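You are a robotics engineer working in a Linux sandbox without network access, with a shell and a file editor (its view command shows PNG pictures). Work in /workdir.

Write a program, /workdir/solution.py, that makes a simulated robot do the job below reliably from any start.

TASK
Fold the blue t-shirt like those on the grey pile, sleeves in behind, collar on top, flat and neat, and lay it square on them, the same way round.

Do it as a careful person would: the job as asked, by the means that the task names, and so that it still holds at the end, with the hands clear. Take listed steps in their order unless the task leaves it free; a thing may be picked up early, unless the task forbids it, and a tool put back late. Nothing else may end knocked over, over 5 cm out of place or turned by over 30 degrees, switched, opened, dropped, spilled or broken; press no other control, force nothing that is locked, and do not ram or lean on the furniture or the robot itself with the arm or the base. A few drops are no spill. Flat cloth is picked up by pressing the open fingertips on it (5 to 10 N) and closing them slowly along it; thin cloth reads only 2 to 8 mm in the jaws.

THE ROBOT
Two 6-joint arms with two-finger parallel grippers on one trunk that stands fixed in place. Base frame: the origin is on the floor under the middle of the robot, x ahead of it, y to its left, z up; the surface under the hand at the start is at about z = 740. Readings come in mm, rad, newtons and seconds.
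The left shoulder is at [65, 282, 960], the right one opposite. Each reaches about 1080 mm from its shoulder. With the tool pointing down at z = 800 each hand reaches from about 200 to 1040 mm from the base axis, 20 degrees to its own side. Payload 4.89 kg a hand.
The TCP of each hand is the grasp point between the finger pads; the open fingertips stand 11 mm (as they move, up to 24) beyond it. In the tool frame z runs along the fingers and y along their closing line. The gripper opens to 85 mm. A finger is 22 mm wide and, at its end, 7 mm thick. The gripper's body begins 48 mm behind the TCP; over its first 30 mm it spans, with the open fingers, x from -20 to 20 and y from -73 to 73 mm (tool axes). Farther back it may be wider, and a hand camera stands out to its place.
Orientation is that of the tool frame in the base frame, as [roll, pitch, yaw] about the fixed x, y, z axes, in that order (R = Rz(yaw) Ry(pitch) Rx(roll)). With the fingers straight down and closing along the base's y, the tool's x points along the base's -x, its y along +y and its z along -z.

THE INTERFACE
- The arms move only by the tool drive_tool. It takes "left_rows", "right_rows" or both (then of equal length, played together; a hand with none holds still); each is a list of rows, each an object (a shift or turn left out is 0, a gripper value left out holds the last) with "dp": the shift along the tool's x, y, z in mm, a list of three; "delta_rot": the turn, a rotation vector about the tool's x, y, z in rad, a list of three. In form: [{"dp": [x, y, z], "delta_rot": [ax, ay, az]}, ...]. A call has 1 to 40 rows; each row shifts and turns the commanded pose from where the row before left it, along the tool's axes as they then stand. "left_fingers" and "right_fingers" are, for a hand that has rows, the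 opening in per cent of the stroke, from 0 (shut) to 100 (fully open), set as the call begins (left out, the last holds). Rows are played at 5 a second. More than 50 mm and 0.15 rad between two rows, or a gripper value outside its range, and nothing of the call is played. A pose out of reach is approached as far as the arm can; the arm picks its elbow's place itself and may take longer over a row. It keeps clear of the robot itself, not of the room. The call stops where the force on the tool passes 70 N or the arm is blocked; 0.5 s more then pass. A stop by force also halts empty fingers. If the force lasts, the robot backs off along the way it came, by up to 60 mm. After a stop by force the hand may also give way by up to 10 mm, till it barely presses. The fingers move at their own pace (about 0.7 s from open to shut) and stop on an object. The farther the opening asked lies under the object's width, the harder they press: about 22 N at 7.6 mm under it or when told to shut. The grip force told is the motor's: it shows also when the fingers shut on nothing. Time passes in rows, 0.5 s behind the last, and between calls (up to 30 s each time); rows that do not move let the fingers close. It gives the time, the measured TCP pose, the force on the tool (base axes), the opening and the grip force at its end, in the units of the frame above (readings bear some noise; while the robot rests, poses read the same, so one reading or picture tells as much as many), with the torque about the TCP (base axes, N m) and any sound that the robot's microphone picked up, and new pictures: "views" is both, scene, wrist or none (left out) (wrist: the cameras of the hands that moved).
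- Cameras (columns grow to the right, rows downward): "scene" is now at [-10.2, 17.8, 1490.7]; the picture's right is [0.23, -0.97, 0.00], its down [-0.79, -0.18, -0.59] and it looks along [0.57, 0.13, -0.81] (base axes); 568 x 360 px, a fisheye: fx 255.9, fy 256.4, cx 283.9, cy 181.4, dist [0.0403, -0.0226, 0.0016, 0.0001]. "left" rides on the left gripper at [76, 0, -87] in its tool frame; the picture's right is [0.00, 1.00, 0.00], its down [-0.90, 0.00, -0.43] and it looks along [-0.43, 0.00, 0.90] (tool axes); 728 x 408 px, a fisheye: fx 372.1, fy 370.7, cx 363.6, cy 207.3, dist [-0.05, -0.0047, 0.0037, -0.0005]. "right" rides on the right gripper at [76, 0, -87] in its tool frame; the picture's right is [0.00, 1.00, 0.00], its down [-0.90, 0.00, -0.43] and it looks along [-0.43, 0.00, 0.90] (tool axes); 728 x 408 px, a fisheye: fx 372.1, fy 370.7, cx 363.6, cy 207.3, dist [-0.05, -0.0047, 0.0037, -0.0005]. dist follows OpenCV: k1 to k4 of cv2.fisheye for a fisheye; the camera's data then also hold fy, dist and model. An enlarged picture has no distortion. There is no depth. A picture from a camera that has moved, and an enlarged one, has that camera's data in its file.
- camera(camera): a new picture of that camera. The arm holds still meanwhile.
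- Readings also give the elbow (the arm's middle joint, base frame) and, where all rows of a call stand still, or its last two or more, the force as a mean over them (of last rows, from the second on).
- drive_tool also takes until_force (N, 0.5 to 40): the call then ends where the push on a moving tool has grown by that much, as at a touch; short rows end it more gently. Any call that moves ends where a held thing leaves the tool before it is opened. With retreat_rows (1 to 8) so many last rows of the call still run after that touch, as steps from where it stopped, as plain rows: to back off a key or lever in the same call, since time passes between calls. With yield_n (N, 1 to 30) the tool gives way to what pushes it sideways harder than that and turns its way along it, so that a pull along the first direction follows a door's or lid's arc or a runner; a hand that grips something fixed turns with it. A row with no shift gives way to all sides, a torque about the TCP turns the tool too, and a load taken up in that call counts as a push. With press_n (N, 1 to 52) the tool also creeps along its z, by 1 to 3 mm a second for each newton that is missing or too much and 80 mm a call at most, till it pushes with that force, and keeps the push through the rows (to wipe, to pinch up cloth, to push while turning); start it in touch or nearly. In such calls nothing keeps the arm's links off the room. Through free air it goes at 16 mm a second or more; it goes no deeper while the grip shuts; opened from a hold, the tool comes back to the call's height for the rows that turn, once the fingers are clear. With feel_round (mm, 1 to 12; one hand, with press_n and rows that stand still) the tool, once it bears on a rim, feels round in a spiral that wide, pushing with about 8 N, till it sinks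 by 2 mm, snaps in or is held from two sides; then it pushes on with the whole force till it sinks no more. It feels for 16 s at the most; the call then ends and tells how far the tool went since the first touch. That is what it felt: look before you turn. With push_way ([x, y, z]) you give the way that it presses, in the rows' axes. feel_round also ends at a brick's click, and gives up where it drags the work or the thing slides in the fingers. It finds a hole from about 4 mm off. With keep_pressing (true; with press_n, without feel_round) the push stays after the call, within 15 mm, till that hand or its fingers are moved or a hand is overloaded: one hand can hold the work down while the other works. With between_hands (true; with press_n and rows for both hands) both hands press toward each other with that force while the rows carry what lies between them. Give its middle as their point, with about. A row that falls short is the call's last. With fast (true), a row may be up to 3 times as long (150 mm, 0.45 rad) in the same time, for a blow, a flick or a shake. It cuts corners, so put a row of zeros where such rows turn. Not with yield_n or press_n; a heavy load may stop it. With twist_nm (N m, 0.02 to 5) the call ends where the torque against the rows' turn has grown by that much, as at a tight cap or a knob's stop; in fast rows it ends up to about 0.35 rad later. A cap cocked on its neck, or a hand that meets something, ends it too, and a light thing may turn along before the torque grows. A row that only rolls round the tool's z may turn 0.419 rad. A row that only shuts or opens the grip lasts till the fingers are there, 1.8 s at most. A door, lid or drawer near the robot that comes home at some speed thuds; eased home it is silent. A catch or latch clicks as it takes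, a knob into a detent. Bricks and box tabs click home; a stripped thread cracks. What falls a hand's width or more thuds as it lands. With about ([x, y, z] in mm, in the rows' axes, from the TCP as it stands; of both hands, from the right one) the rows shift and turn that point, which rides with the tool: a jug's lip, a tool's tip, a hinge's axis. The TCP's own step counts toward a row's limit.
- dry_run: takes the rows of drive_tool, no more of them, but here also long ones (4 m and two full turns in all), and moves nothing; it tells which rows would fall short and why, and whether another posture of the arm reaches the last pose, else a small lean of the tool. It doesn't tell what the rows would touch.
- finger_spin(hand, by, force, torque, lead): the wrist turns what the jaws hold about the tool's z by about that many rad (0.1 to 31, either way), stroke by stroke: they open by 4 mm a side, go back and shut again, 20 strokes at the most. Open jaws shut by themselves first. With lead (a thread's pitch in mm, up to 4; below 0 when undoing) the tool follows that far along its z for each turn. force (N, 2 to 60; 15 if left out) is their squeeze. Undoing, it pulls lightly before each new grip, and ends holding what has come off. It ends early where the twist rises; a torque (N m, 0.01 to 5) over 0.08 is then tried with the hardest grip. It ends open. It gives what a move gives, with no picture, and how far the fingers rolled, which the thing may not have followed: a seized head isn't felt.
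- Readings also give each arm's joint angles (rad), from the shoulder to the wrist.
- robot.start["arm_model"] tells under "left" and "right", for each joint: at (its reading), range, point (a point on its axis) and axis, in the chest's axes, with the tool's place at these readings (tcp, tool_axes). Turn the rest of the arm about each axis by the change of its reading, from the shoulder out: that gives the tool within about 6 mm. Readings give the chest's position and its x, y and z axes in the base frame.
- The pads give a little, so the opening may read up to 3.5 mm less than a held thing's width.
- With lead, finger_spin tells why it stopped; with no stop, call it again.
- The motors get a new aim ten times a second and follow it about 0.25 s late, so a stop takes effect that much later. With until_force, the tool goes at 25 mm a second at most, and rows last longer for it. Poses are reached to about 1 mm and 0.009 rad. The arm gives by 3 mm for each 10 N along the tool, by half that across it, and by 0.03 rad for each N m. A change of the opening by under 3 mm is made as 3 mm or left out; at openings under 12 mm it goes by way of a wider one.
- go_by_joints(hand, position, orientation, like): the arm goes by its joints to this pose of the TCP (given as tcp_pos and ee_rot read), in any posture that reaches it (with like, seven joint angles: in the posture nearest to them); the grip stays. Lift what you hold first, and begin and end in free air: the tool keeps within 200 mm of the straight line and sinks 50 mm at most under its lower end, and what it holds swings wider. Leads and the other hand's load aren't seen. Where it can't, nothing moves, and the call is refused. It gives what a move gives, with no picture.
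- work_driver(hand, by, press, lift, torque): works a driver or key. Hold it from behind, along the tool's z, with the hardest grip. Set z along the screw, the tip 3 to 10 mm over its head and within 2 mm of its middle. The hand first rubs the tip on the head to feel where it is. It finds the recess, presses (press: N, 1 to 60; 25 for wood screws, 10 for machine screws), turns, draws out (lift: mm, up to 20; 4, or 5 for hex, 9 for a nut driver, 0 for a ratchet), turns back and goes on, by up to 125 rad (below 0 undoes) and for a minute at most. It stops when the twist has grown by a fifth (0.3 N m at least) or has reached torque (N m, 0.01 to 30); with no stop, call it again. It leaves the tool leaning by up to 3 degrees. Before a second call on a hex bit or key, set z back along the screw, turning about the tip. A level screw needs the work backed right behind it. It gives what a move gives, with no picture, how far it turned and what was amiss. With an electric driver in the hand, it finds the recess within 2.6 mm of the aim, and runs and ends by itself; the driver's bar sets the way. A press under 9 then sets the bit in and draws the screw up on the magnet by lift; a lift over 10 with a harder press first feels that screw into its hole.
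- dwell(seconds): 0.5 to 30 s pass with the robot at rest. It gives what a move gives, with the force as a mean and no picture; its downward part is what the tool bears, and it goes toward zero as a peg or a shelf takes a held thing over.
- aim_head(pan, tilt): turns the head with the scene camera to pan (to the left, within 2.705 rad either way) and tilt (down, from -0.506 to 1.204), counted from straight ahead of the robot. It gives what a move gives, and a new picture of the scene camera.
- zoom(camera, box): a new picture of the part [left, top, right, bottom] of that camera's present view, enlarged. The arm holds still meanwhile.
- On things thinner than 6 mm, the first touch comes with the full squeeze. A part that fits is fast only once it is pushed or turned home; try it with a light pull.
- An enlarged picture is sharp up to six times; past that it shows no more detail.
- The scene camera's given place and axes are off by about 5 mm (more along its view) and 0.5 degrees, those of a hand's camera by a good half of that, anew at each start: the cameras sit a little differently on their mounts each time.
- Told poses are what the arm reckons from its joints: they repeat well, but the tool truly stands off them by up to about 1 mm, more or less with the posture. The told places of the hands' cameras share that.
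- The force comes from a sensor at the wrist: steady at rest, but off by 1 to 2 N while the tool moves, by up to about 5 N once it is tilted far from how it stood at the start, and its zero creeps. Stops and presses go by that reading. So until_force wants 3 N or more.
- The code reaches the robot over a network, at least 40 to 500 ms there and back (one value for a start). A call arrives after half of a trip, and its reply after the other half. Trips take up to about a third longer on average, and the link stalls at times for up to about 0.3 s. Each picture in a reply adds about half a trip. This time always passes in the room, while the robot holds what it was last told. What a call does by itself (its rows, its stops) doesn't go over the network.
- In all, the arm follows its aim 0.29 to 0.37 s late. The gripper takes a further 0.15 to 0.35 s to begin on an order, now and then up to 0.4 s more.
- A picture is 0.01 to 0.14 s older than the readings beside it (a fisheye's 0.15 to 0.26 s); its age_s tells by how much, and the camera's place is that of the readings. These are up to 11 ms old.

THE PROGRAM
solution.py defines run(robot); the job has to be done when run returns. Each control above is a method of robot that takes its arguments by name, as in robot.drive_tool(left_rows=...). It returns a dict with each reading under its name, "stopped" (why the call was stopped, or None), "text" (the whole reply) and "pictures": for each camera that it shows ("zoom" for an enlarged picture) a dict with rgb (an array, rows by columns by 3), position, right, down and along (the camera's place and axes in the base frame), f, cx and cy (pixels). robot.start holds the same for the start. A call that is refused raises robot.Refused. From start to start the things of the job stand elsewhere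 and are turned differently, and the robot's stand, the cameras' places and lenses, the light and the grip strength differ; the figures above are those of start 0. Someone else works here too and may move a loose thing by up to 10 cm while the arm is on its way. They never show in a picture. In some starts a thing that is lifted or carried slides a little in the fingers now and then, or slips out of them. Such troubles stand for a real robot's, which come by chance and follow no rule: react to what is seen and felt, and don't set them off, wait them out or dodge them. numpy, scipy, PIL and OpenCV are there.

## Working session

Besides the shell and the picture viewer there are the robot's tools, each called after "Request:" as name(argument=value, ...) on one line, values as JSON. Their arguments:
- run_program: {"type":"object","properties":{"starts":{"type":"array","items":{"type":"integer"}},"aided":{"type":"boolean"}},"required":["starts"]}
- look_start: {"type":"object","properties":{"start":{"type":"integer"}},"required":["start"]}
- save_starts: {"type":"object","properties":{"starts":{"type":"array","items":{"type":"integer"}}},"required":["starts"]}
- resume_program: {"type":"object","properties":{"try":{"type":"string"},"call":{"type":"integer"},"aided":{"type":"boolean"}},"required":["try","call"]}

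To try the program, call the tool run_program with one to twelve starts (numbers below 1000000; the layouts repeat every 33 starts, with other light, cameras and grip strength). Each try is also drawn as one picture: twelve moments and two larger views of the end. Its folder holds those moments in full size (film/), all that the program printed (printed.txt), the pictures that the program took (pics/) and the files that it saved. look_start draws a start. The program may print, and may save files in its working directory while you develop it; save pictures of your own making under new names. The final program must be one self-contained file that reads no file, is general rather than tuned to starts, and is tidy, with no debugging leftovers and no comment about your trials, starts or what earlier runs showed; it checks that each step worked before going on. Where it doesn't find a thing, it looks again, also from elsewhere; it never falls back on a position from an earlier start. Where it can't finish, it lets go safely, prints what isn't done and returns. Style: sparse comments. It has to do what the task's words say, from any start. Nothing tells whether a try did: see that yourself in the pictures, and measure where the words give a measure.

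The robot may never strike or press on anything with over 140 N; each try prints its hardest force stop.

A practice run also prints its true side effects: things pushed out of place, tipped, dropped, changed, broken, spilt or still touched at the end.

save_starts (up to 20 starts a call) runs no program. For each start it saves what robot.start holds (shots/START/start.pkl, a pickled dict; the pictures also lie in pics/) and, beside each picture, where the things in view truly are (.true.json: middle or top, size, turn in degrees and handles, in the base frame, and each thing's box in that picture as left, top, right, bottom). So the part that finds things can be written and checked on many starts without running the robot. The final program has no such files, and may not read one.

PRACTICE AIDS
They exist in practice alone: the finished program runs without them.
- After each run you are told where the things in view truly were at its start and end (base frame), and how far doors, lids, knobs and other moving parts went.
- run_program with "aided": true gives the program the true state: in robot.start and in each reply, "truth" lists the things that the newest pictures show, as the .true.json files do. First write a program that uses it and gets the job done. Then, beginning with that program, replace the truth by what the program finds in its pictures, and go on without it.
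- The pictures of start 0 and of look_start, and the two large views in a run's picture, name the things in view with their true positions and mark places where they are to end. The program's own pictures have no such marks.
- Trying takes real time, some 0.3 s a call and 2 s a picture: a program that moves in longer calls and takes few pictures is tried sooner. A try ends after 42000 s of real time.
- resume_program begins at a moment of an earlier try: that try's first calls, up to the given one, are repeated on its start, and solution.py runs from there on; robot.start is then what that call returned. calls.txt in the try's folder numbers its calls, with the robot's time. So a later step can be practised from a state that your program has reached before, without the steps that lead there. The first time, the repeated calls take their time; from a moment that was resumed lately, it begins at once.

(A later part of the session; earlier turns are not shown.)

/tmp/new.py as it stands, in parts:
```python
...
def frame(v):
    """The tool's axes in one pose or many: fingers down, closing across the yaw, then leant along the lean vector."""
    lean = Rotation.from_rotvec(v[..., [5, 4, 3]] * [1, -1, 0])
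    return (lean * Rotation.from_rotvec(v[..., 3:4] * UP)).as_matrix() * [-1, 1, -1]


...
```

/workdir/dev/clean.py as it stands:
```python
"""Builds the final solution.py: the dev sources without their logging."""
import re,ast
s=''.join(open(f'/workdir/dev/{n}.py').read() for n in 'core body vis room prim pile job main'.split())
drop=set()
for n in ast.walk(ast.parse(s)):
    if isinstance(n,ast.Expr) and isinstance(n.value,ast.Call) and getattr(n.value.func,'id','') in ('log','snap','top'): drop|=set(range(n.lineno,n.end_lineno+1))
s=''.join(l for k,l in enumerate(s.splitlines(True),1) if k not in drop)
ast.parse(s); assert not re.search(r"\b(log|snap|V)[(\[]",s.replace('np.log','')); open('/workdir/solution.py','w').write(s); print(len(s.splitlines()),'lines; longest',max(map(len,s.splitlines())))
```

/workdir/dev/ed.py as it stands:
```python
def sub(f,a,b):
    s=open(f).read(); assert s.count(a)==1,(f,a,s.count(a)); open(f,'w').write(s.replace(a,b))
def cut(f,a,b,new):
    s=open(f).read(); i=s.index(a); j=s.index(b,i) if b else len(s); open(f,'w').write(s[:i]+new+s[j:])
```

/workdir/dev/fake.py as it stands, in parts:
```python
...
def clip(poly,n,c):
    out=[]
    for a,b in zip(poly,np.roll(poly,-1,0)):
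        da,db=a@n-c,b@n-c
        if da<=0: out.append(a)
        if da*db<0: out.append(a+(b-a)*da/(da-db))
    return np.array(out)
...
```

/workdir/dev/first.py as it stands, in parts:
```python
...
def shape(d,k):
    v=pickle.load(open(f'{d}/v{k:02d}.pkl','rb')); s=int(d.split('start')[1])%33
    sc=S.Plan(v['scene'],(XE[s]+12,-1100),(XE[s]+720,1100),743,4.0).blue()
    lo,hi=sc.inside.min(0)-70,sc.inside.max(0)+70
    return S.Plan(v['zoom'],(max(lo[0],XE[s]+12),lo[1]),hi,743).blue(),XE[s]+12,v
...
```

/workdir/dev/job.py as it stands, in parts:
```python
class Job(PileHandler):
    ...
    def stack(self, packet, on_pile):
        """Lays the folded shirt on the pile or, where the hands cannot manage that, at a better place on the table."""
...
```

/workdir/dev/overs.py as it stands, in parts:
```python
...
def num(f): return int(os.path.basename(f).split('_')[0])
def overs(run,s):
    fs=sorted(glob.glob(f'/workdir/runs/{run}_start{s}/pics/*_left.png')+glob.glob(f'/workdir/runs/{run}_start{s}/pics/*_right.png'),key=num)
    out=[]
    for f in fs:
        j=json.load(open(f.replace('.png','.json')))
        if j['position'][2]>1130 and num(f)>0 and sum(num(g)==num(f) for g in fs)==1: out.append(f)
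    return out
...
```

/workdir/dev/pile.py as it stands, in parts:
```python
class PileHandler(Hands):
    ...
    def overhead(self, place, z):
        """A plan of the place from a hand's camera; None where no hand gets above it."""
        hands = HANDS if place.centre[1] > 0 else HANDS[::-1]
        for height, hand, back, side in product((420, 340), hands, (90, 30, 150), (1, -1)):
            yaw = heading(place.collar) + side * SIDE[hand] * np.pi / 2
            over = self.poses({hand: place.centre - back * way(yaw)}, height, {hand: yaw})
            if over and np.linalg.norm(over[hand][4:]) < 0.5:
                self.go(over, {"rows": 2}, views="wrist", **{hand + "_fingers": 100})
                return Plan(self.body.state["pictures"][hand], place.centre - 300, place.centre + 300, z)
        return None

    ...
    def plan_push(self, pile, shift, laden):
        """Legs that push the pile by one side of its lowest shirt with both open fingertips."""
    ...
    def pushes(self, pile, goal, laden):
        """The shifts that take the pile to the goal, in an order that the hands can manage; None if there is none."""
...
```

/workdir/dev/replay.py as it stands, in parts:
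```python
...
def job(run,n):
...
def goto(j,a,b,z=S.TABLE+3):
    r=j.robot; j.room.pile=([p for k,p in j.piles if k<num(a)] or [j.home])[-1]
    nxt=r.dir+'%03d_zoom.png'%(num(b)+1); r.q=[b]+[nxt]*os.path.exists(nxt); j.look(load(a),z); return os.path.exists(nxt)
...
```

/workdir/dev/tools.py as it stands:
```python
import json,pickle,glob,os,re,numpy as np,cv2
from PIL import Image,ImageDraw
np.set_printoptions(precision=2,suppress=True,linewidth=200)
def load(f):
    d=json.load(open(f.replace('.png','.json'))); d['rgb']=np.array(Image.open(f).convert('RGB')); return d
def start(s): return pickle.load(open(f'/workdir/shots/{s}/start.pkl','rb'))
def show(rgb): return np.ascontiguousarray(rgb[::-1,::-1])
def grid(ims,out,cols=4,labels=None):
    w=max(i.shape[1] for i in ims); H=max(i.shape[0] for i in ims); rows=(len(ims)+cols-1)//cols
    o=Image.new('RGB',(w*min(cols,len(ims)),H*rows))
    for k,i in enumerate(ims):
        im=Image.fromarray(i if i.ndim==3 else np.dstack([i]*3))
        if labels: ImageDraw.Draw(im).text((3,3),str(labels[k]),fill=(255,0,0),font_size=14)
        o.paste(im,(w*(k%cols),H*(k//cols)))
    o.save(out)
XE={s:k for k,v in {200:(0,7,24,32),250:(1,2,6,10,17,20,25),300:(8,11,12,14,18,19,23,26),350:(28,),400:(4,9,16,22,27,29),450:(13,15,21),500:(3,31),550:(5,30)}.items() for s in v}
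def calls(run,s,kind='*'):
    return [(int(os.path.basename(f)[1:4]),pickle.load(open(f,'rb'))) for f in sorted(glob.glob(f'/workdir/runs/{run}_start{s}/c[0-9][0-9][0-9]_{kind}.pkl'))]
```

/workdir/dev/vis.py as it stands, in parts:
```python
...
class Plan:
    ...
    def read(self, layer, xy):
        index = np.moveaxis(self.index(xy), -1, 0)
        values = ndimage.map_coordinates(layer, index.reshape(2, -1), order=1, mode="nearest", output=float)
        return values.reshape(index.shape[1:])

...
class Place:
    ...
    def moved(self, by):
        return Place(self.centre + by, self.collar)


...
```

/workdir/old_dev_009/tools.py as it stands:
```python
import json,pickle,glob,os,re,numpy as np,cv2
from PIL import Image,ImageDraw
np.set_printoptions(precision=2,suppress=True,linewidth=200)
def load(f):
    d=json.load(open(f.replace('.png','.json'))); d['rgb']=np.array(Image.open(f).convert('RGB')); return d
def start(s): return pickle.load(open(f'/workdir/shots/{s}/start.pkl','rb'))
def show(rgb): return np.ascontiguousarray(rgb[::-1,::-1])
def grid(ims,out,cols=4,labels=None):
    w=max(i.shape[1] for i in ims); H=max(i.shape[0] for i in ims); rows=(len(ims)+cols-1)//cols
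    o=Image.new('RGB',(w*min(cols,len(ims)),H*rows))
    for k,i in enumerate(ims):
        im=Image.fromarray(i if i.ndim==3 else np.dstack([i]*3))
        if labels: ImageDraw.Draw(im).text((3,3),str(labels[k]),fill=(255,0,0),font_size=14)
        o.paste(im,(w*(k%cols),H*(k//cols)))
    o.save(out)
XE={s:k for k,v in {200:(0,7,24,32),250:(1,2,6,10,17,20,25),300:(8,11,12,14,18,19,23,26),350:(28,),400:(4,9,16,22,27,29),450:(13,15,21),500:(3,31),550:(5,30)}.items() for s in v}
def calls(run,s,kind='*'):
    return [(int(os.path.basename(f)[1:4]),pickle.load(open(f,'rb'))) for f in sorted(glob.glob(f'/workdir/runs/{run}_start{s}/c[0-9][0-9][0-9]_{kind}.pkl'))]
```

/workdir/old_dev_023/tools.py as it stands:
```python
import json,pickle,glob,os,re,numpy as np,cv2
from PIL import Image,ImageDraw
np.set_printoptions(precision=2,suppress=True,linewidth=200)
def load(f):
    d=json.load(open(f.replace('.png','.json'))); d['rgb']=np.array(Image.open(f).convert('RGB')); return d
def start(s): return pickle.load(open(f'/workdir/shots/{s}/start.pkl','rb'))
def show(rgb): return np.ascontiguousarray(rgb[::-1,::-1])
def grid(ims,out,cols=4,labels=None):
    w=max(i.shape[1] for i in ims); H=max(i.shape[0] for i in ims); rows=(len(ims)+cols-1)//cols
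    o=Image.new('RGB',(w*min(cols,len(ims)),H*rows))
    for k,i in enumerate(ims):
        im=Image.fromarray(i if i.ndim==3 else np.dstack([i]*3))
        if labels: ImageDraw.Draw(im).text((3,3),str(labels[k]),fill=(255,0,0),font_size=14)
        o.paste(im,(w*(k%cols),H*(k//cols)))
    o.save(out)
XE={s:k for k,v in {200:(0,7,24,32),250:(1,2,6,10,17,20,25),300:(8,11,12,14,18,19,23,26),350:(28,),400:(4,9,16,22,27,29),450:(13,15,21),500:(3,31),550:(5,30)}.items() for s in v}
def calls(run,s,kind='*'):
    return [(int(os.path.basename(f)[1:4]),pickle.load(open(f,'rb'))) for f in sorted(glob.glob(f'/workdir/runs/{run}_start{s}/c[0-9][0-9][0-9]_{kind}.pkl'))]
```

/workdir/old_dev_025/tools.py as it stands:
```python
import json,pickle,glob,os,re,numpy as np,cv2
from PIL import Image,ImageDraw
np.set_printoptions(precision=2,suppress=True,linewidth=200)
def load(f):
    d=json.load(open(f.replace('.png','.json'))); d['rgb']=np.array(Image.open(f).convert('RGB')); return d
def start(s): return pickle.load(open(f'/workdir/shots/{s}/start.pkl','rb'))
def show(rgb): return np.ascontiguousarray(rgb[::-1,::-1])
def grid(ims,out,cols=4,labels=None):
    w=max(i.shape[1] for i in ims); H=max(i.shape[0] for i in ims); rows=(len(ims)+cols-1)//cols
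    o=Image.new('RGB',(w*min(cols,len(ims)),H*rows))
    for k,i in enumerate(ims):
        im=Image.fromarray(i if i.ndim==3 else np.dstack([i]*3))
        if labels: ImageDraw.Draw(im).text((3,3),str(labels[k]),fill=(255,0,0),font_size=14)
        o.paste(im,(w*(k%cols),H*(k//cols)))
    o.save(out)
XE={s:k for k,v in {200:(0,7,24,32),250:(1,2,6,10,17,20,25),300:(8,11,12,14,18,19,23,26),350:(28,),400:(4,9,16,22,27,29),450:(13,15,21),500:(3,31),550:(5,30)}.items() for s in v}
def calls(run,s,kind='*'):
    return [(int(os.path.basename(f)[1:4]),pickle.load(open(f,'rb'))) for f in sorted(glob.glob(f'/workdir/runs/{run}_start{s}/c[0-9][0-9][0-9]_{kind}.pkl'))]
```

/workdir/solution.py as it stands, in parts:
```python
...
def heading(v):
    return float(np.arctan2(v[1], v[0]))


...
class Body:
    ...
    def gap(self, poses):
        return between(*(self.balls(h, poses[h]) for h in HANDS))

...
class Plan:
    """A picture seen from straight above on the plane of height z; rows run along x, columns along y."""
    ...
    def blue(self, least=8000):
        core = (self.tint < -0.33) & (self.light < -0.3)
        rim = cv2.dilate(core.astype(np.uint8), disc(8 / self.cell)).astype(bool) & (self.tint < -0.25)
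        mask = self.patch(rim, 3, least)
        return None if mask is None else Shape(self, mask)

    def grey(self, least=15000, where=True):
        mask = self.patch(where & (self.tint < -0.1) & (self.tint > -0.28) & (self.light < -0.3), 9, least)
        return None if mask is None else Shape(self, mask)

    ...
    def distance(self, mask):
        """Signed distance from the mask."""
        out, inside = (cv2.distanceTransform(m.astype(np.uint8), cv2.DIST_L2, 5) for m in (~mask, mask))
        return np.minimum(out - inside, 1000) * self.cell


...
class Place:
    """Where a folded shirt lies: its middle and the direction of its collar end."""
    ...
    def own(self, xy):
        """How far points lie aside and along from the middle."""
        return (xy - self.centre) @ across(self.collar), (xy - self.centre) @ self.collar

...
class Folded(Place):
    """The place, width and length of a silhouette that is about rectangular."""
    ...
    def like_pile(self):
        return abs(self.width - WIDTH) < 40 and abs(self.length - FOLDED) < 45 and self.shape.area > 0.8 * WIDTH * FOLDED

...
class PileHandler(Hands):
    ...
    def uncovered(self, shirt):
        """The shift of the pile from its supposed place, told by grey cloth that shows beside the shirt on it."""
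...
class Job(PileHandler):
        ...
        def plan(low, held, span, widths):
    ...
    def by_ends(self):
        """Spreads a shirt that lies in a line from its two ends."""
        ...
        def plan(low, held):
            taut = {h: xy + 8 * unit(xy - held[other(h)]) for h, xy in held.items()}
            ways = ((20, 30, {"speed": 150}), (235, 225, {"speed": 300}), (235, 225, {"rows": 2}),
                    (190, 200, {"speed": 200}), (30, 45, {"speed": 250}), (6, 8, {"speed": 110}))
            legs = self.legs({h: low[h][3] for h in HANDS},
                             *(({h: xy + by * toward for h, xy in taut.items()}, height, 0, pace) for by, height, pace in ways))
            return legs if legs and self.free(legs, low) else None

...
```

View /workdir/pics/a.png

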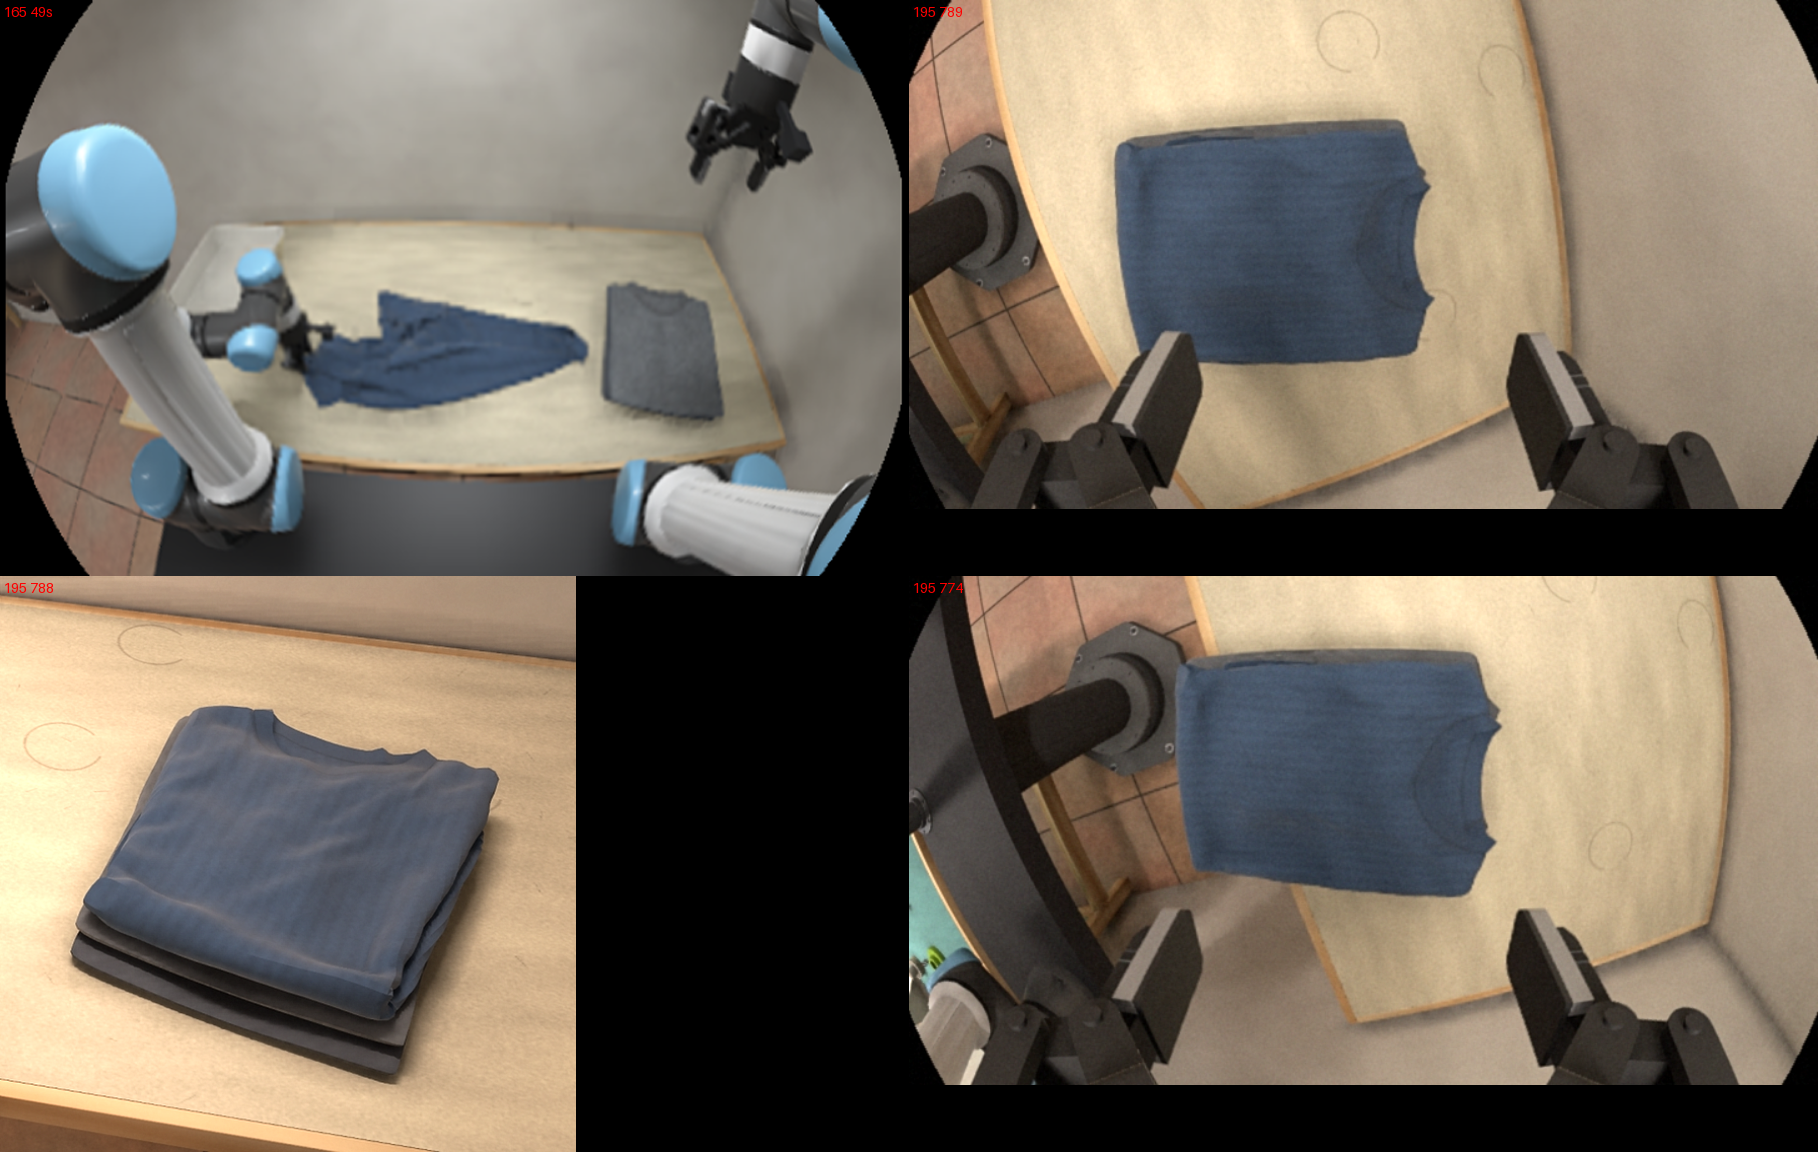

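```bash
cd /workdir; python - <<'E'
import sys; sys.path.insert(0,'dev'); sys.path.insert(0,'.')
from tools import *
import solution as S
L=[l.split() for l in open('runs/031_start165/calls.txt')]; t=0; row=''
for l in L:
    d=float(l[1])-t; t=float(l[1]); row+=f' {d:.1f}' if l[3]=='drive_tool' else f' [{l[3]} #{l[0]} {t:.0f}s]\n'
print(row)
from replay import *
j=job('031',195); print(j.home.centre,j.home.collar,[(k,p.centre.round()) for k,p in j.piles][-4:])
last=j.piles[-1][1]
def shot(n,**k):
    p=load(f'runs/031_start195/pics/{n}_right.png'); pos=np.array(p['position']); al=np.array(p['along']); c=(pos+al*(789-pos[2])/al[2])[:2]
    c=S.Plan(p,c-420,c+420,789).blue().centre; return S.Folded(S.Plan(p,c-300,c+300,789,**k).blue(),last.collar)
a=shot(774); j.room.pile=last; print('before',a.centre,j.uncovered(a.shape)); ov=a.centre-last.centre
b=shot(789); j.room.pile=S.Place(b.centre-ov,last.collar); print('after',b.centre,b.like_pile(),j.uncovered(b.shape), 'pile',j.room.pile.centre)
g=b.shape.plan.grey(2500,b.shape.plan.distance(b.shape.mask)<60); print('grey',g and (g.centre,j.room.pile.own(g.centre),g.area))
print(np.degrees([S.heading(x.collar) for x in (j.home,last,a,b)]))
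E
```

```text
 2.4 [aim_head #2 4s]
 [aim_head #3 6s]
 [zoom #4 6s]
 3.1 2.2 [zoom #7 12s]
 2.4 1.7 4.9 1.6 6.6 1.3 6.4 3.5 [zoom #16 41s]
 2.6 1.5 4.0 1.6 3.0 1.4 6.1 3.6 [zoom #25 65s]
 3.1 1.5 4.0 2.6 6.6 1.3 6.7 3.9 [zoom #34 95s]
 2.3 1.7 4.0 1.6 1.6 1.9 2.9 [zoom #42 112s]
 2.3 1.7 4.1 1.5 1.7 2.5 1.3 3.5 4.5 3.9 3.1 [zoom #54 142s]
 [zoom #55 143s]
 3.2 1.6 4.1 1.6 4.4 1.3 4.0 3.2 3.8 3.8 [zoom #66 174s]
 [zoom #67 175s]
 3.3 1.8 4.0 2.6 1.7 1.3 2.9 3.7 2.8 [zoom #77 200s]
 [zoom #78 200s]
 2.4 1.7 4.0 1.6 1.8 1.3 3.0 3.6 3.2 [zoom #88 223s]
 [zoom #89 224s]
 2.3 1.7 4.0 1.6 1.8 1.4 3.0 2.9 2.7 [zoom #99 246s]
 5.4 2.1 1.9 4.0 1.5 4.3 1.4 7.7 4.2 4.3 [zoom #110 283s]
 2.4 1.8 [zoom #113 288s]
 2.8 1.5 4.1 2.9 6.5 1.4 6.3 4.1 [zoom #122 318s]
 2.7 1.5 4.2 1.6 6.0 2.3 7.2 3.2 [zoom #131 347s]
 2.5 1.7 5.0 2.4 1.6 2.7 1.5 3.4 4.1 3.8 2.9 [zoom #143 379s]
 2.6 1.5 4.1 1.6 6.5 1.4 6.3 4.2 [zoom #152 408s]
 2.7 1.6 4.1 1.5 3.4 1.4 3.4 4.2 3.9 3.9 [zoom #163 438s]
 3.5 1.5 4.1 1.5 6.6 2.0 6.3 4.1 [zoom #172 469s]
 2.3 1.8 4.1 1.5 6.6 1.3 2.7 3.6 3.8 3.0 [zoom #183 500s]
 [zoom #184 500s]
 2.5 1.7 4.1 1.5 6.7 2.9 4.1 3.1 3.8 3.9 [zoom #195 535s]
 [zoom #196 536s]
 2.6 1.5 4.1 1.6 2.5 1.3 6.3 4.7 [zoom #205 561s]
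 2.4 2.4 4.1 1.5 4.0 1.4 6.1 4.6 [zoom #214 588s]
 2.3 1.6 4.1 1.5 1.6 2.3 2.0 2.6 3.6 3.8 3.9 [zoom #226 618s]
 2.2 2.5 4.1 1.6 6.5 1.4 7.0 4.7 [zoom #235 648s]
 3.4 1.7 4.2 1.5 6.6 1.3 3.5 4.7 3.9 3.9 [zoom #246 683s]
 [zoom #247 684s]
 3.5 1.7 4.2 1.5 6.5 1.4 3.5 2.8 3.8 2.9 [zoom #258 716s]
 [zoom #259 717s]
 2.4 1.7 4.0 1.7 2.5 2.1 3.7 3.6 3.8 [zoom #269 743s]
 [zoom #270 743s]
 3.2 1.6 4.1 2.4 2.8 1.3 3.1 3.4 2.9 [zoom #280 769s]
 [zoom #281 769s]
 2.4 1.9 4.0 1.6 1.8 1.4 2.9 2.9 3.0 [zoom #291 792s]
 4.9 2.1 1.7 4.1 1.5 4.0 1.3 7.7 4.2 5.0 [zoom #302 828s]
 3.3 2.5 2.1 1.8 1.4 2.8 5.5 2.1 2.4 2.9 2.1 1.8 5.0 1.6 4.1 1.4 7.4 4.2 3.8 [zoom #322 887s]
 2.5 1.4 2.8 1.3 2.8 5.6 3.2 1.3 2.8 1.3 2.8 2.3 3.2 2.1 [zoom #337 923s]
 2.6 2.1
[ 845.89 -218.97] [ 0.98 -0.2 ] [(743, array([ 833., -317.])), (749, array([ 640., -304.])), (755, array([ 655., -305.])), (761, array([ 654., -172.]))]
before [ 649.41 -180.6 ] [0. 0.]
after [ 826.05 -210.98] True [-29.5  -19.67] pile [ 830.27 -202.38]
grey (array([ 631.3 , -286.21], dtype=float32), (np.float64(-131.35554247298828), np.float64(-171.35751681035447)), np.float64(2852.0))
[-11.56 -14.62 -18.16 -18.27]
```

```bash
cd /workdir; ls runs/031_start165/pics | grep png | sed -n 17,28p | tr '\n' ' '; python - <<'E'
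import sys; sys.path.insert(0,'dev'); sys.path.insert(0,'.')
from tools import *
import solution as S
fs=sorted(glob.glob('runs/031_start165/pics/*.png'))[16:24]
ims=[]
for f in fs:
    p=load(f); z=p['rgb']; k=min(470/z.shape[1],300/z.shape[0]); ims.append(np.clip(cv2.resize(z,None,fx=k,fy=k,interpolation=cv2.INTER_AREA)*1.3,0,255).astype(np.uint8)); print(f[-14:],np.round(p['position']),np.round(p['along'],2),np.round(p['right'],2))
grid(ims,'pics/a.png',4,[os.path.basename(f) for f in fs])
from replay import *
j=job('031',165); goto(j,fs[0],fs[1])
try: j.by_ends()
except Stop: print(j.spots,j.grip); print('gap',j.body.gap(j.grip[1])); print({h:np.linalg.norm(v[:2]-j.body.arms[h].base[:2]) for h,v in j.grip[1].items()})
E
sed -n 1,200p dev/core.py
```

```text
043_scene.png 044_zoom.png 045_left.png 045_right.png 052_scene.png 053_zoom.png 054_left.png 054_right.png 067_scene.png 068_zoom.png 069_zoom.png 070_left.png /043_scene.png [  -7.    2. 1500.] [ 0.64  0.02 -0.76] [ 0.03 -1.    0.  ]
s/044_zoom.png [  -7.    2. 1500.] [ 0.64  0.02 -0.76] [ 0.03 -1.    0.  ]
s/045_left.png [ 445.  340. 1061.] [ 0.13  0.42 -0.9 ] [-0.95  0.3   0.01]
/045_right.png [ 418. -344. 1062.] [ 0.16  0.39 -0.91] [-0.93  0.38 -0.  ]
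/052_scene.png [  -7.    2. 1500.] [ 0.64  0.02 -0.76] [ 0.03 -1.    0.  ]
s/053_zoom.png [  -7.    2. 1500.] [ 0.64  0.02 -0.76] [ 0.03 -1.    0.  ]
s/054_left.png [ 457.  336. 1062.] [ 0.04  0.43 -0.9 ] [-1.    0.1   0.01]
/054_right.png [ 417. -341. 1061.] [ 0.14  0.4  -0.91] [-0.94  0.35  0.  ]
{'left': Spot(xy=array([469.44, 412.74]), line=-0.3077149324641516, slack=1.5707963267948966, outward=array([ 6.36, 20.01])), 'right': Spot(xy=array([ 446.57, -272.69]), line=2.752542416458127, slack=1.5707963267948966, outward=array([ -7.97, -19.43]))} ({'left': array([469.44, 412.74, 974.2 ,   1.26,   0.  ,   0.  ]), 'right': array([ 446.57, -272.69,  974.2 ,    1.18,    0.  ,    0.  ])}, {'left': array([469.44, 412.74, 770.28,   1.26,   0.  ,   0.  ]), 'right': array([ 446.57, -272.69,  770.28,    1.18,    0.  ,    0.  ])})
gap 310.8697809883698
{'left': np.float64(409.50418535183815), 'right': np.float64(413.68593368158497)}
"""Folds the blue t-shirt like those on the grey pile and lays it square on them.

The heap is hung from its corners until it lies flat and front up. Both sides and then the lower half are folded under,
and the folded shirt is carried onto the pile, which is slid aside or into reach meanwhile and then put back.
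Lengths are in mm, angles in rad and forces in N.
"""
from collections import namedtuple
from functools import partial
from itertools import islice, product

import cv2
import numpy as np
from scipy import ndimage, spatial
from scipy.spatial.transform import Rotation

HANDS = ("left", "right")
SIDE = {"left": 1.0, "right": -1.0}
UP = np.array([0.0, 0.0, 1.0])
TABLE, PILE_TOP, TUB_TOP = 740.0, 779.0, 815.0
WIDTH, FOLDED = 286.0, 372.0
# The sides open a little whenever the shirt hangs, so they are folded narrower: to this, at the shoulders and at the hem.
STRIP = np.array([232.0, 274.0])


def unit(v):
    v = np.asarray(v, float)
    return v / max(np.linalg.norm(v), 1e-9)


def heading(v):
    return float(np.arctan2(v[1], v[0]))


def way(angle):
    return np.array([np.cos(angle), np.sin(angle)])


def across(v):
    return np.array([-v[1], v[0]])


def spun(points, angle):
    return np.asarray(points) @ np.array([way(angle), across(way(angle))])


def wrap(angle):
    return (angle + np.pi) % (2 * np.pi) - np.pi


def at(xy, z):
    return np.array([xy[0], xy[1], z], float)


def turn_between(a, b):
    return Rotation.from_matrix(a.T @ b).as_rotvec()


def other(hand):
    return "right" if hand == "left" else "left"


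def dot(a, b):
    return np.sum(a * b, axis=-1)


def frame(v):
    """The tool's axes in one pose or many: fingers down, closing across the yaw, then leant along the lean vector."""
    lean = Rotation.from_rotvec(v[..., [5, 4, 3]] * [1, -1, 0])
    return (lean * Rotation.from_rotvec(v[..., 3:4] * UP)).as_matrix() * [-1, 1, -1]


class Arm:
    """Closed-form kinematics of one arm, elbow up."""

    UPPER, FORE, OFFSET, WRIST, HAND = 425.0, 392.2, 134.0, 100.0, 242.0

    def __init__(self, hand, start):
        model = start["arm_model"][hand]
        self.side = SIDE[hand]
        self.base = np.array(model["point"][0]) + np.array(start["chest position"])
        self.range = np.array(model["range"])[[0, 1, 3, 4, 5, 6]] + [0.08, -0.08]
        # Folded any tighter, the arm meets its own base.
        self.range[1, 0], self.range[2, 1] = -0.75, 2.68

    def bearing(self, p):
        x, y = (np.asarray(p)[..., :2] - self.base[:2]).T
        return np.arctan2(y, x) + self.side * np.arcsin(np.minimum(1.0, self.OFFSET / np.hypot(x, y)))

    def solve(self, p, R):
        """Joint angles and the stretch that is left (mm, below 0 out of reach)."""
        x, z = R[..., 0], R[..., 2]
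        wrist = p - self.HAND * z
        psi = self.bearing(wrist)
        e = np.stack([np.cos(psi), np.sin(psi), 0 * psi], -1)
        n = e[..., [1, 0, 2]] * [-1, 1, 0]
        a = np.cross(z, n)
        a /= np.linalg.norm(a, axis=-1, keepdims=True) + 1e-9
        v = wrist - self.WRIST * a - self.base
        r, h = dot(v, e), v[..., 2]
        span = np.hypot(r, h)
        elbow = np.arccos(np.clip((span**2 - self.UPPER**2 - self.FORE**2) / (2 * self.UPPER * self.FORE), -1, 1))
        shoulder = np.arctan2(r, h) - np.arctan2(self.FORE * np.sin(elbow), self.UPPER + self.FORE * np.cos(elbow))
        pitch = shoulder + elbow - np.arctan2(-a[..., 2], dot(a, e))
        swing = np.arccos(np.clip(-self.side * dot(z, n), -1, 1))
        roll = self.side * np.arctan2(dot(np.cross(a, x), z), -dot(a, x))
        return np.stack([-self.side * psi, shoulder, elbow, pitch, swing, roll], -1), self.UPPER + self.FORE - span

    def reaches(self, v, spare=12.0):
        q, stretch = self.solve(v[..., :3], frame(v))
        inside = np.all((q > self.range[:, 0]) & (q < self.range[:, 1]), axis=-1)
        unwound = np.abs(self.side * v[..., 3] + q[..., 0] - q[..., 5]) < np.pi
        return inside & unwound & (stretch > spare) & (np.abs(np.sin(q[..., 4])) > 0.25)

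    def balls(self, p, R):
        """Centres and radii of balls that cover the arm; the last one covers the fingers."""
        q, _ = self.solve(p, R)
        psi = -self.side * q[0]
        e, inward = at(way(psi), 0), -self.side * at(way(psi + np.pi / 2), 0)
        elbow = self.base + self.UPPER * (np.sin(q[1]) * e + np.cos(q[1]) * UP)
        wrist = p - self.HAND * R[:, 2]
        a = unit(np.cross(R[:, 2], -self.side * inward))
        knuckle = wrist - self.WRIST * a
        fore = knuckle - self.OFFSET * inward
        links = [(self.base, self.base + 160 * inward, 70), (self.base + 138 * inward, elbow + 138 * inward, 48),
                 (elbow - 10 * inward, elbow + 160 * inward, 66),
                 (elbow, fore, 44), (fore - 20 * inward, knuckle, 46), (knuckle - 25 * a, wrist, 46),
                 (wrist - 25 * R[:, 2], p - 125 * R[:, 2], 46), (p + R @ [0, -15, -105], p + R @ [0, 15, -105], 42),
                 (p + R @ [0, -52, -66], p + R @ [0, 52, -66], 22),
                 (p + R @ [76, -8, -105], p + R @ [76, 8, -105], 32), (p + R @ [0, -36, -36], p + R @ [0, 36, -36], 19)]
        steps = [np.linspace(a, b, 2 + int(np.linalg.norm(b - a) / 45)) for a, b, _ in links]
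        return np.vstack([*steps, p]), np.repeat([r for _, _, r in links] + [34], [len(s) for s in steps] + [1])
```

View /workdir/pics/a.png

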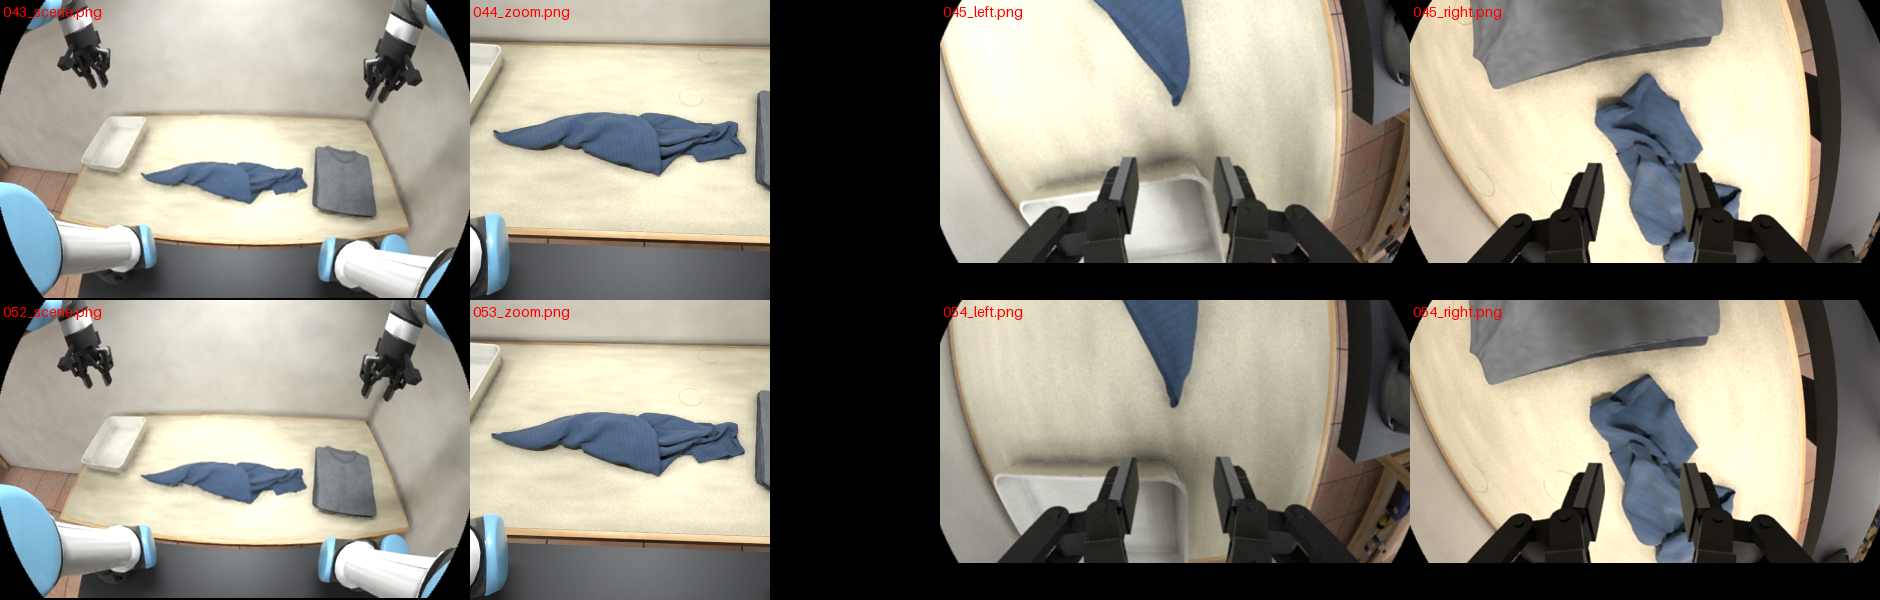

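```bash
cd /workdir; python dev/overs.py 031 165; python dev/ends3.py 029 159 163 >/tmp/o.txt; cp pics/a.png pics/b.png; cat /tmp/o.txt; python dev/overs.py 031 165; cat runs/029_start{137,162,163}/printed.txt | cut -c1-110; python - <<'E'
import sys; sys.path.insert(0,'dev'); sys.path.insert(0,'.')
from replay import *
for run,ns in (('031',(165,168,169,175,178,183,187,190,193,195)),('029',(133,134,137,140,141,146,148,153,156,159,162,163))):
  for n in ns:
    j=job(run,n); k,pile=j.piles[-1]; sh=j.pushes(pile,j.home.centre,True); out=[]
    for s in sh or []:
        h,legs=j.plan_push(pile,s,True); v=legs[1][h]; out.append((h,s.round().tolist(),round(float(np.hypot(*v[4:])),2),'gap',round(float(np.linalg.norm(legs[2][h][:2]-v[:2])-np.linalg.norm(s))))); pile=pile.moved(s)
    print(n,out,'looks after',len([f for f in overs(run,n) if num(f)>k]))
E
```

```text
159 size 299 x 366 beyond median side: left 9 right 4 fold end 5 collar off -25 camera aside 168
163 size 300 x 355 beyond median side: left 15 right 13 fold end 2 collar off -2 camera aside 152
Folding anew: its size is off
Trying again: the shirt slipped from the fingers
On the pile: 301 x 354 mm, edges within 14 mm of the pile's
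Folding anew: its collar does not show in the middle
On the pile: 299 x 358 mm, edges within 9 mm of the pile's
The blue shirt lies folded on the pile
Trying again: stopped in row 8 (left hand): the held thing left the tool; the commanded pose is now the measur
On the pile: 314 x 359 mm, edges within 19 mm of the pile's
Folding anew: its size is off
On the pile: 287 x 359 mm, edges within 8 mm of the pile's
The blue shirt lies folded on the pile
Folding anew: its size is off
On the pile: 293 x 356 mm, edges within 12 mm of the pile's
The blue shirt lies folded on the pile
165 [('right', [0.0, -372.0], 0.27, 'gap', 36)] looks after 4
168 [('right', [116.0, 0.0], 0.27, 'gap', 36), ('right', [0.0, -111.0], 0.27, 'gap', 36)] looks after 4
169 [('right', [0.0, -245.0], 0.27, 'gap', 36)] looks after 4
175 [('right', [0.0, -373.0], 0.27, 'gap', 36)] looks after 3
178 [('right', [0.0, -326.0], 0.27, 'gap', 36), ('right', [93.0, 0.0], 0.12, 'gap', 36)] looks after 5
183 [('right', [0.0, -119.0], 0.27, 'gap', 36)] looks after 3
187 [('right', [0.0, -125.0], 0.27, 'gap', 36)] looks after 4
190 [] looks after 2
193 [('right', [12.0, -209.0], 0.27, 'gap', 36)] looks after 3
195 [('right', [192.0, 0.0], 0.27, 'gap', 36), ('left', [0.0, -47.0], 0.27, 'gap', 36)] looks after 4
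133 [('right', [0.0, -573.0], 0.27, 'gap', 36)] looks after 3
134 [('right', [0.0, -58.0], 0.27, 'gap', 36)] looks after 3
137 [('right', [0.0, -357.0], 0.27, 'gap', 36), ('right', [191.0, 0.0], 0.27, 'gap', 36)] looks after 4
140 [('right', [0.0, -302.0], 0.27, 'gap', 36)] looks after 4
141 [('right', [-0.0, -154.0], 0.27, 'gap', 36), ('left', [92.0, -0.0], 0.27, 'gap', 16)] looks after 4
146 [('right', [0.0, -135.0], 0.27, 'gap', 36)] looks after 3
148 [('right', [6.0, -137.0], 0.27, 'gap', 36)] looks after 3
153 [('right', [0.0, -341.0], 0.27, 'gap', 36), ('right', [98.0, 0.0], 0.12, 'gap', 36)] looks after 5
156 [('right', [0.0, -201.0], 0.27, 'gap', 36)] looks after 3
159 [('left', [0.0, -368.0], 0.27, 'gap', 36)] looks after 3
162 [('right', [218.0, 0.0], 0.27, 'gap', 36), ('left', [0.0, -48.0], 0.27, 'gap', 36)] looks after 4
163 [('right', [-5.0, -392.0], 0.27, 'gap', 36), ('right', [228.0, -3.0], 0.27, 'gap', 36)] looks after 4
```

View /workdir/pics/a.png

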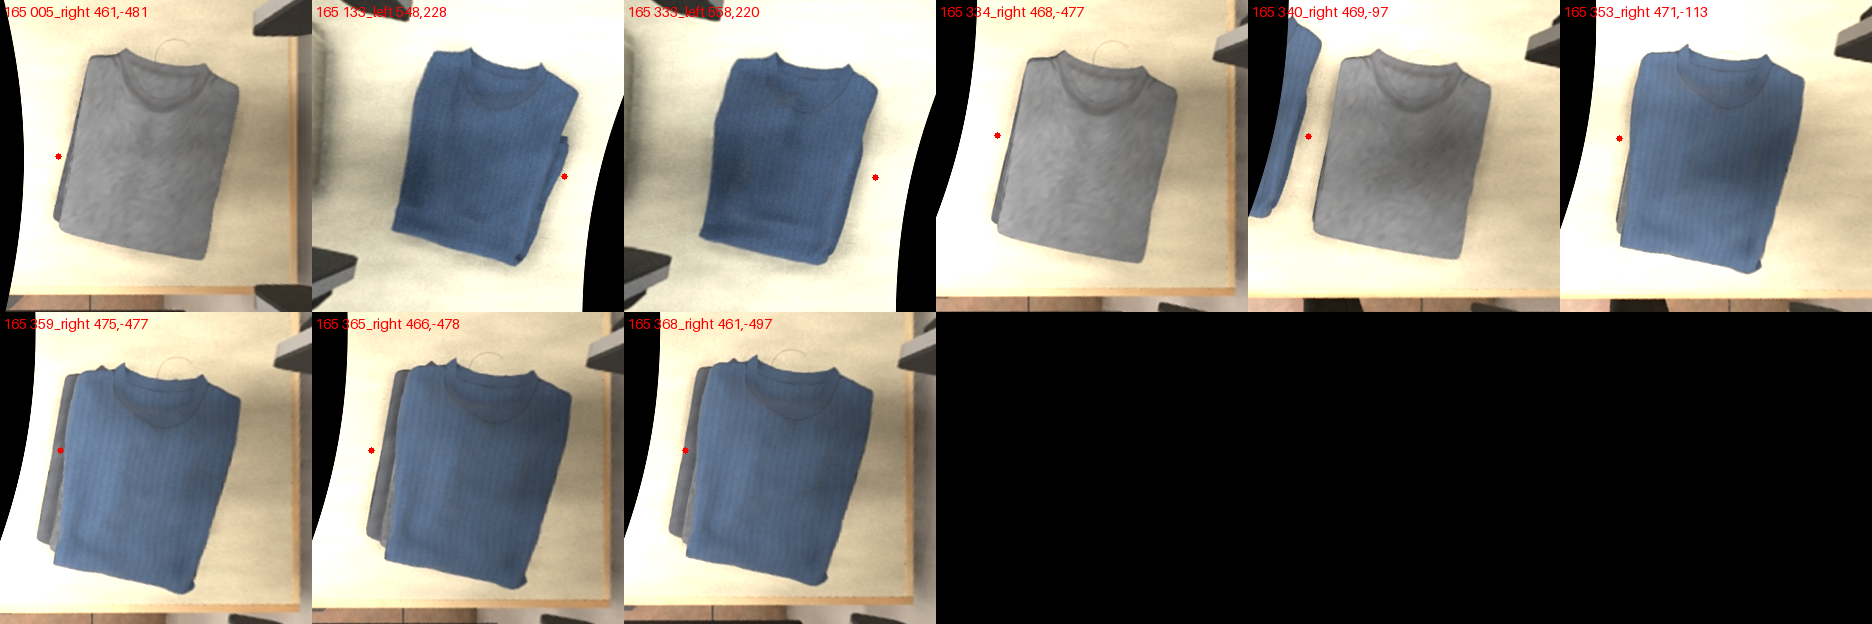

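```bash
cd /workdir; for r in 029 031; do for d in runs/${r}_*; do echo -n "$d $(tail -1 $d/calls.txt | cut -d' ' -f2) "; stat -c %y $d/pics/000_scene.png $d/pics/004_zoom.png $d/film.png | cut -c12-16 | tr '\n' ' '; echo; done; done
cd dev; python - <<'E'
from ed import *
sub('pile.py','''                return Plan(self.body.state["pictures"][hand], place.centre - 300, place.centre + 300, z)
''','''                # The finger pads are as grey as the pile.
                fingers = over[hand][:3] + np.array(list(product([0], (-46, 46), (2, -20)))) @ frame(over[hand]).T
                return Plan(self.body.state["pictures"][hand], place.centre - 300, place.centre + 300, z, balls=(fingers, 8.0))
''')
E
cd ..; python dev/clean.py; cat > dev/fm.py <<'E'
import sys; sys.path.insert(0,'/workdir/dev'); sys.path.insert(0,'/workdir')
from replay import *
from itertools import product
ims=[];labs=[];same=0
for d in sorted(glob.glob('/workdir/runs/031_*')+glob.glob('/workdir/runs/029_*')):
    run,n=d.split('/')[-1].split('_start')
    for f in overs(run,n):
        p=load(f); pos=np.array(p['position']); al=np.array(p['along']); dn=np.array(p['down'])
        R=np.stack([-.43*al-.903*dn,p['right'],.903*al-.43*dn],1); tcp=pos-R@[76,0,-87]
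        fingers=tcp+np.array(list(product([0],(-46,46),(2,-20))))@R.T
        c=(pos+al*(779-pos[2])/al[2])[:2]; c=c+.2*(pos[:2]-c)
        P=S.Plan(p,c-300,c+300,779); kind='blue' if P.read(P.tint,c)<-.3 else 'grey'
        s=getattr(P,kind)()
        if s is None: continue
        c=s.centre; out=[]
        for balls in (None,(fingers,8.0)):
            P=S.Plan(p,c-300,c+300,779,balls=balls); s=getattr(P,kind)(); F=S.Folded(s,out[0][1] if out else None); a,b=F.own(s.points)
            g=P.grey(2500,P.distance(s.mask)<60) if kind=='blue' else None
            out.append((np.r_[F.centre,np.ptp(a),np.ptp(b),g.area/100 if g else 0],F.collar))
        if np.abs(out[0][0]-out[1][0]).max()>2.1:
            print(run,n,num(f),kind,out[0][0].round(),out[1][0].round())
            im=np.clip(P.rgb*1.4,0,255).astype(np.uint8); im[~P.seen,0]=255; ims.append(show(im)); labs.append(f'{n} {num(f)}')
        else: same+=1
print('unchanged',same); grid(ims[:18],'/workdir/pics/a.png',6,labs)
E
python dev/fm.py
```

```text
runs/029_start133 588.5 00:00 00:00 00:00 
runs/029_start134 933.0 00:00 00:00 00:00 
runs/029_start137 1482.2 00:00 00:00 00:00 
runs/029_start140 360.7 00:00 00:00 00:00 
runs/029_start141 466.9 00:00 00:00 00:00 
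runs/029_start146 1675.6 00:00 00:00 00:00 
runs/029_start148 335.6 00:00 00:00 00:00 
runs/029_start153 367.3 00:00 00:00 00:00 
runs/029_start156 275.4 00:00 00:00 00:00 
runs/029_start159 1190.8 00:00 00:00 00:00 
runs/029_start162 1622.2 00:00 00:00 00:00 
runs/029_start163 736.0 00:00 00:00 00:00 
runs/031_start165 927.8 00:00 00:00 00:00 
runs/031_start168 368.9 00:00 00:00 00:00 
runs/031_start169 328.7 00:00 00:00 00:00 
runs/031_start175 637.6 00:00 00:00 00:00 
runs/031_start178 383.5 00:00 00:00 00:00 
runs/031_start183 313.0 00:00 00:00 00:00 
runs/031_start187 309.4 00:00 00:00 00:00 
runs/031_start190 673.5 00:00 00:00 00:00 
runs/031_start193 567.6 00:00 00:00 00:00 
runs/031_start195 2233.2 00:00 00:00 00:00 
1625 lines; longest 157
029 137 264 grey [ 853. -191.  297.  347.    0.] [ 853. -191.  278.  347.    0.]
029 137 544 grey [ 836. -192.  347.  398.    0.] [ 839. -192.  275.  348.    0.]
029 162 5 grey [ 850. -216.  337.  344.    0.] [ 850. -217.  277.  343.    0.]
029 162 303 blue [ 632. -177.  320.  366.   72.] [ 632. -177.  320.  366.   48.]
029 162 466 grey [ 839. -320.  426.  380.    0.] [ 841. -320.  275.  349.    0.]
029 162 491 blue [ 634. -178.  293.  369.   74.] [ 635. -177.  293.  368.   48.]
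029 162 503 blue [ 852. -209.  294.  366.   32.] [ 851. -211.  294.  366.   28.]
029 162 506 blue [ 850. -210.  293.  365.   25.] [ 849. -212.  293.  364.    0.]
031 195 5 grey [ 844. -216.  461.  366.    0.] [ 846. -217.  283.  350.    0.]
031 195 13 grey [ 840. -328.  440.  431.    0.] [ 843. -329.  281.  349.    0.]
031 195 425 blue [ 830. -190.  315.  365.   28.] [ 830. -194.  315.  365.    0.]
031 195 780 blue [ 827. -190.  291.  374.   52.] [ 826. -191.  291.  374.    0.]
031 195 789 blue [ 826. -214.  292.  374.   30.] [ 826. -215.  292.  374.    0.]
unchanged 232
```

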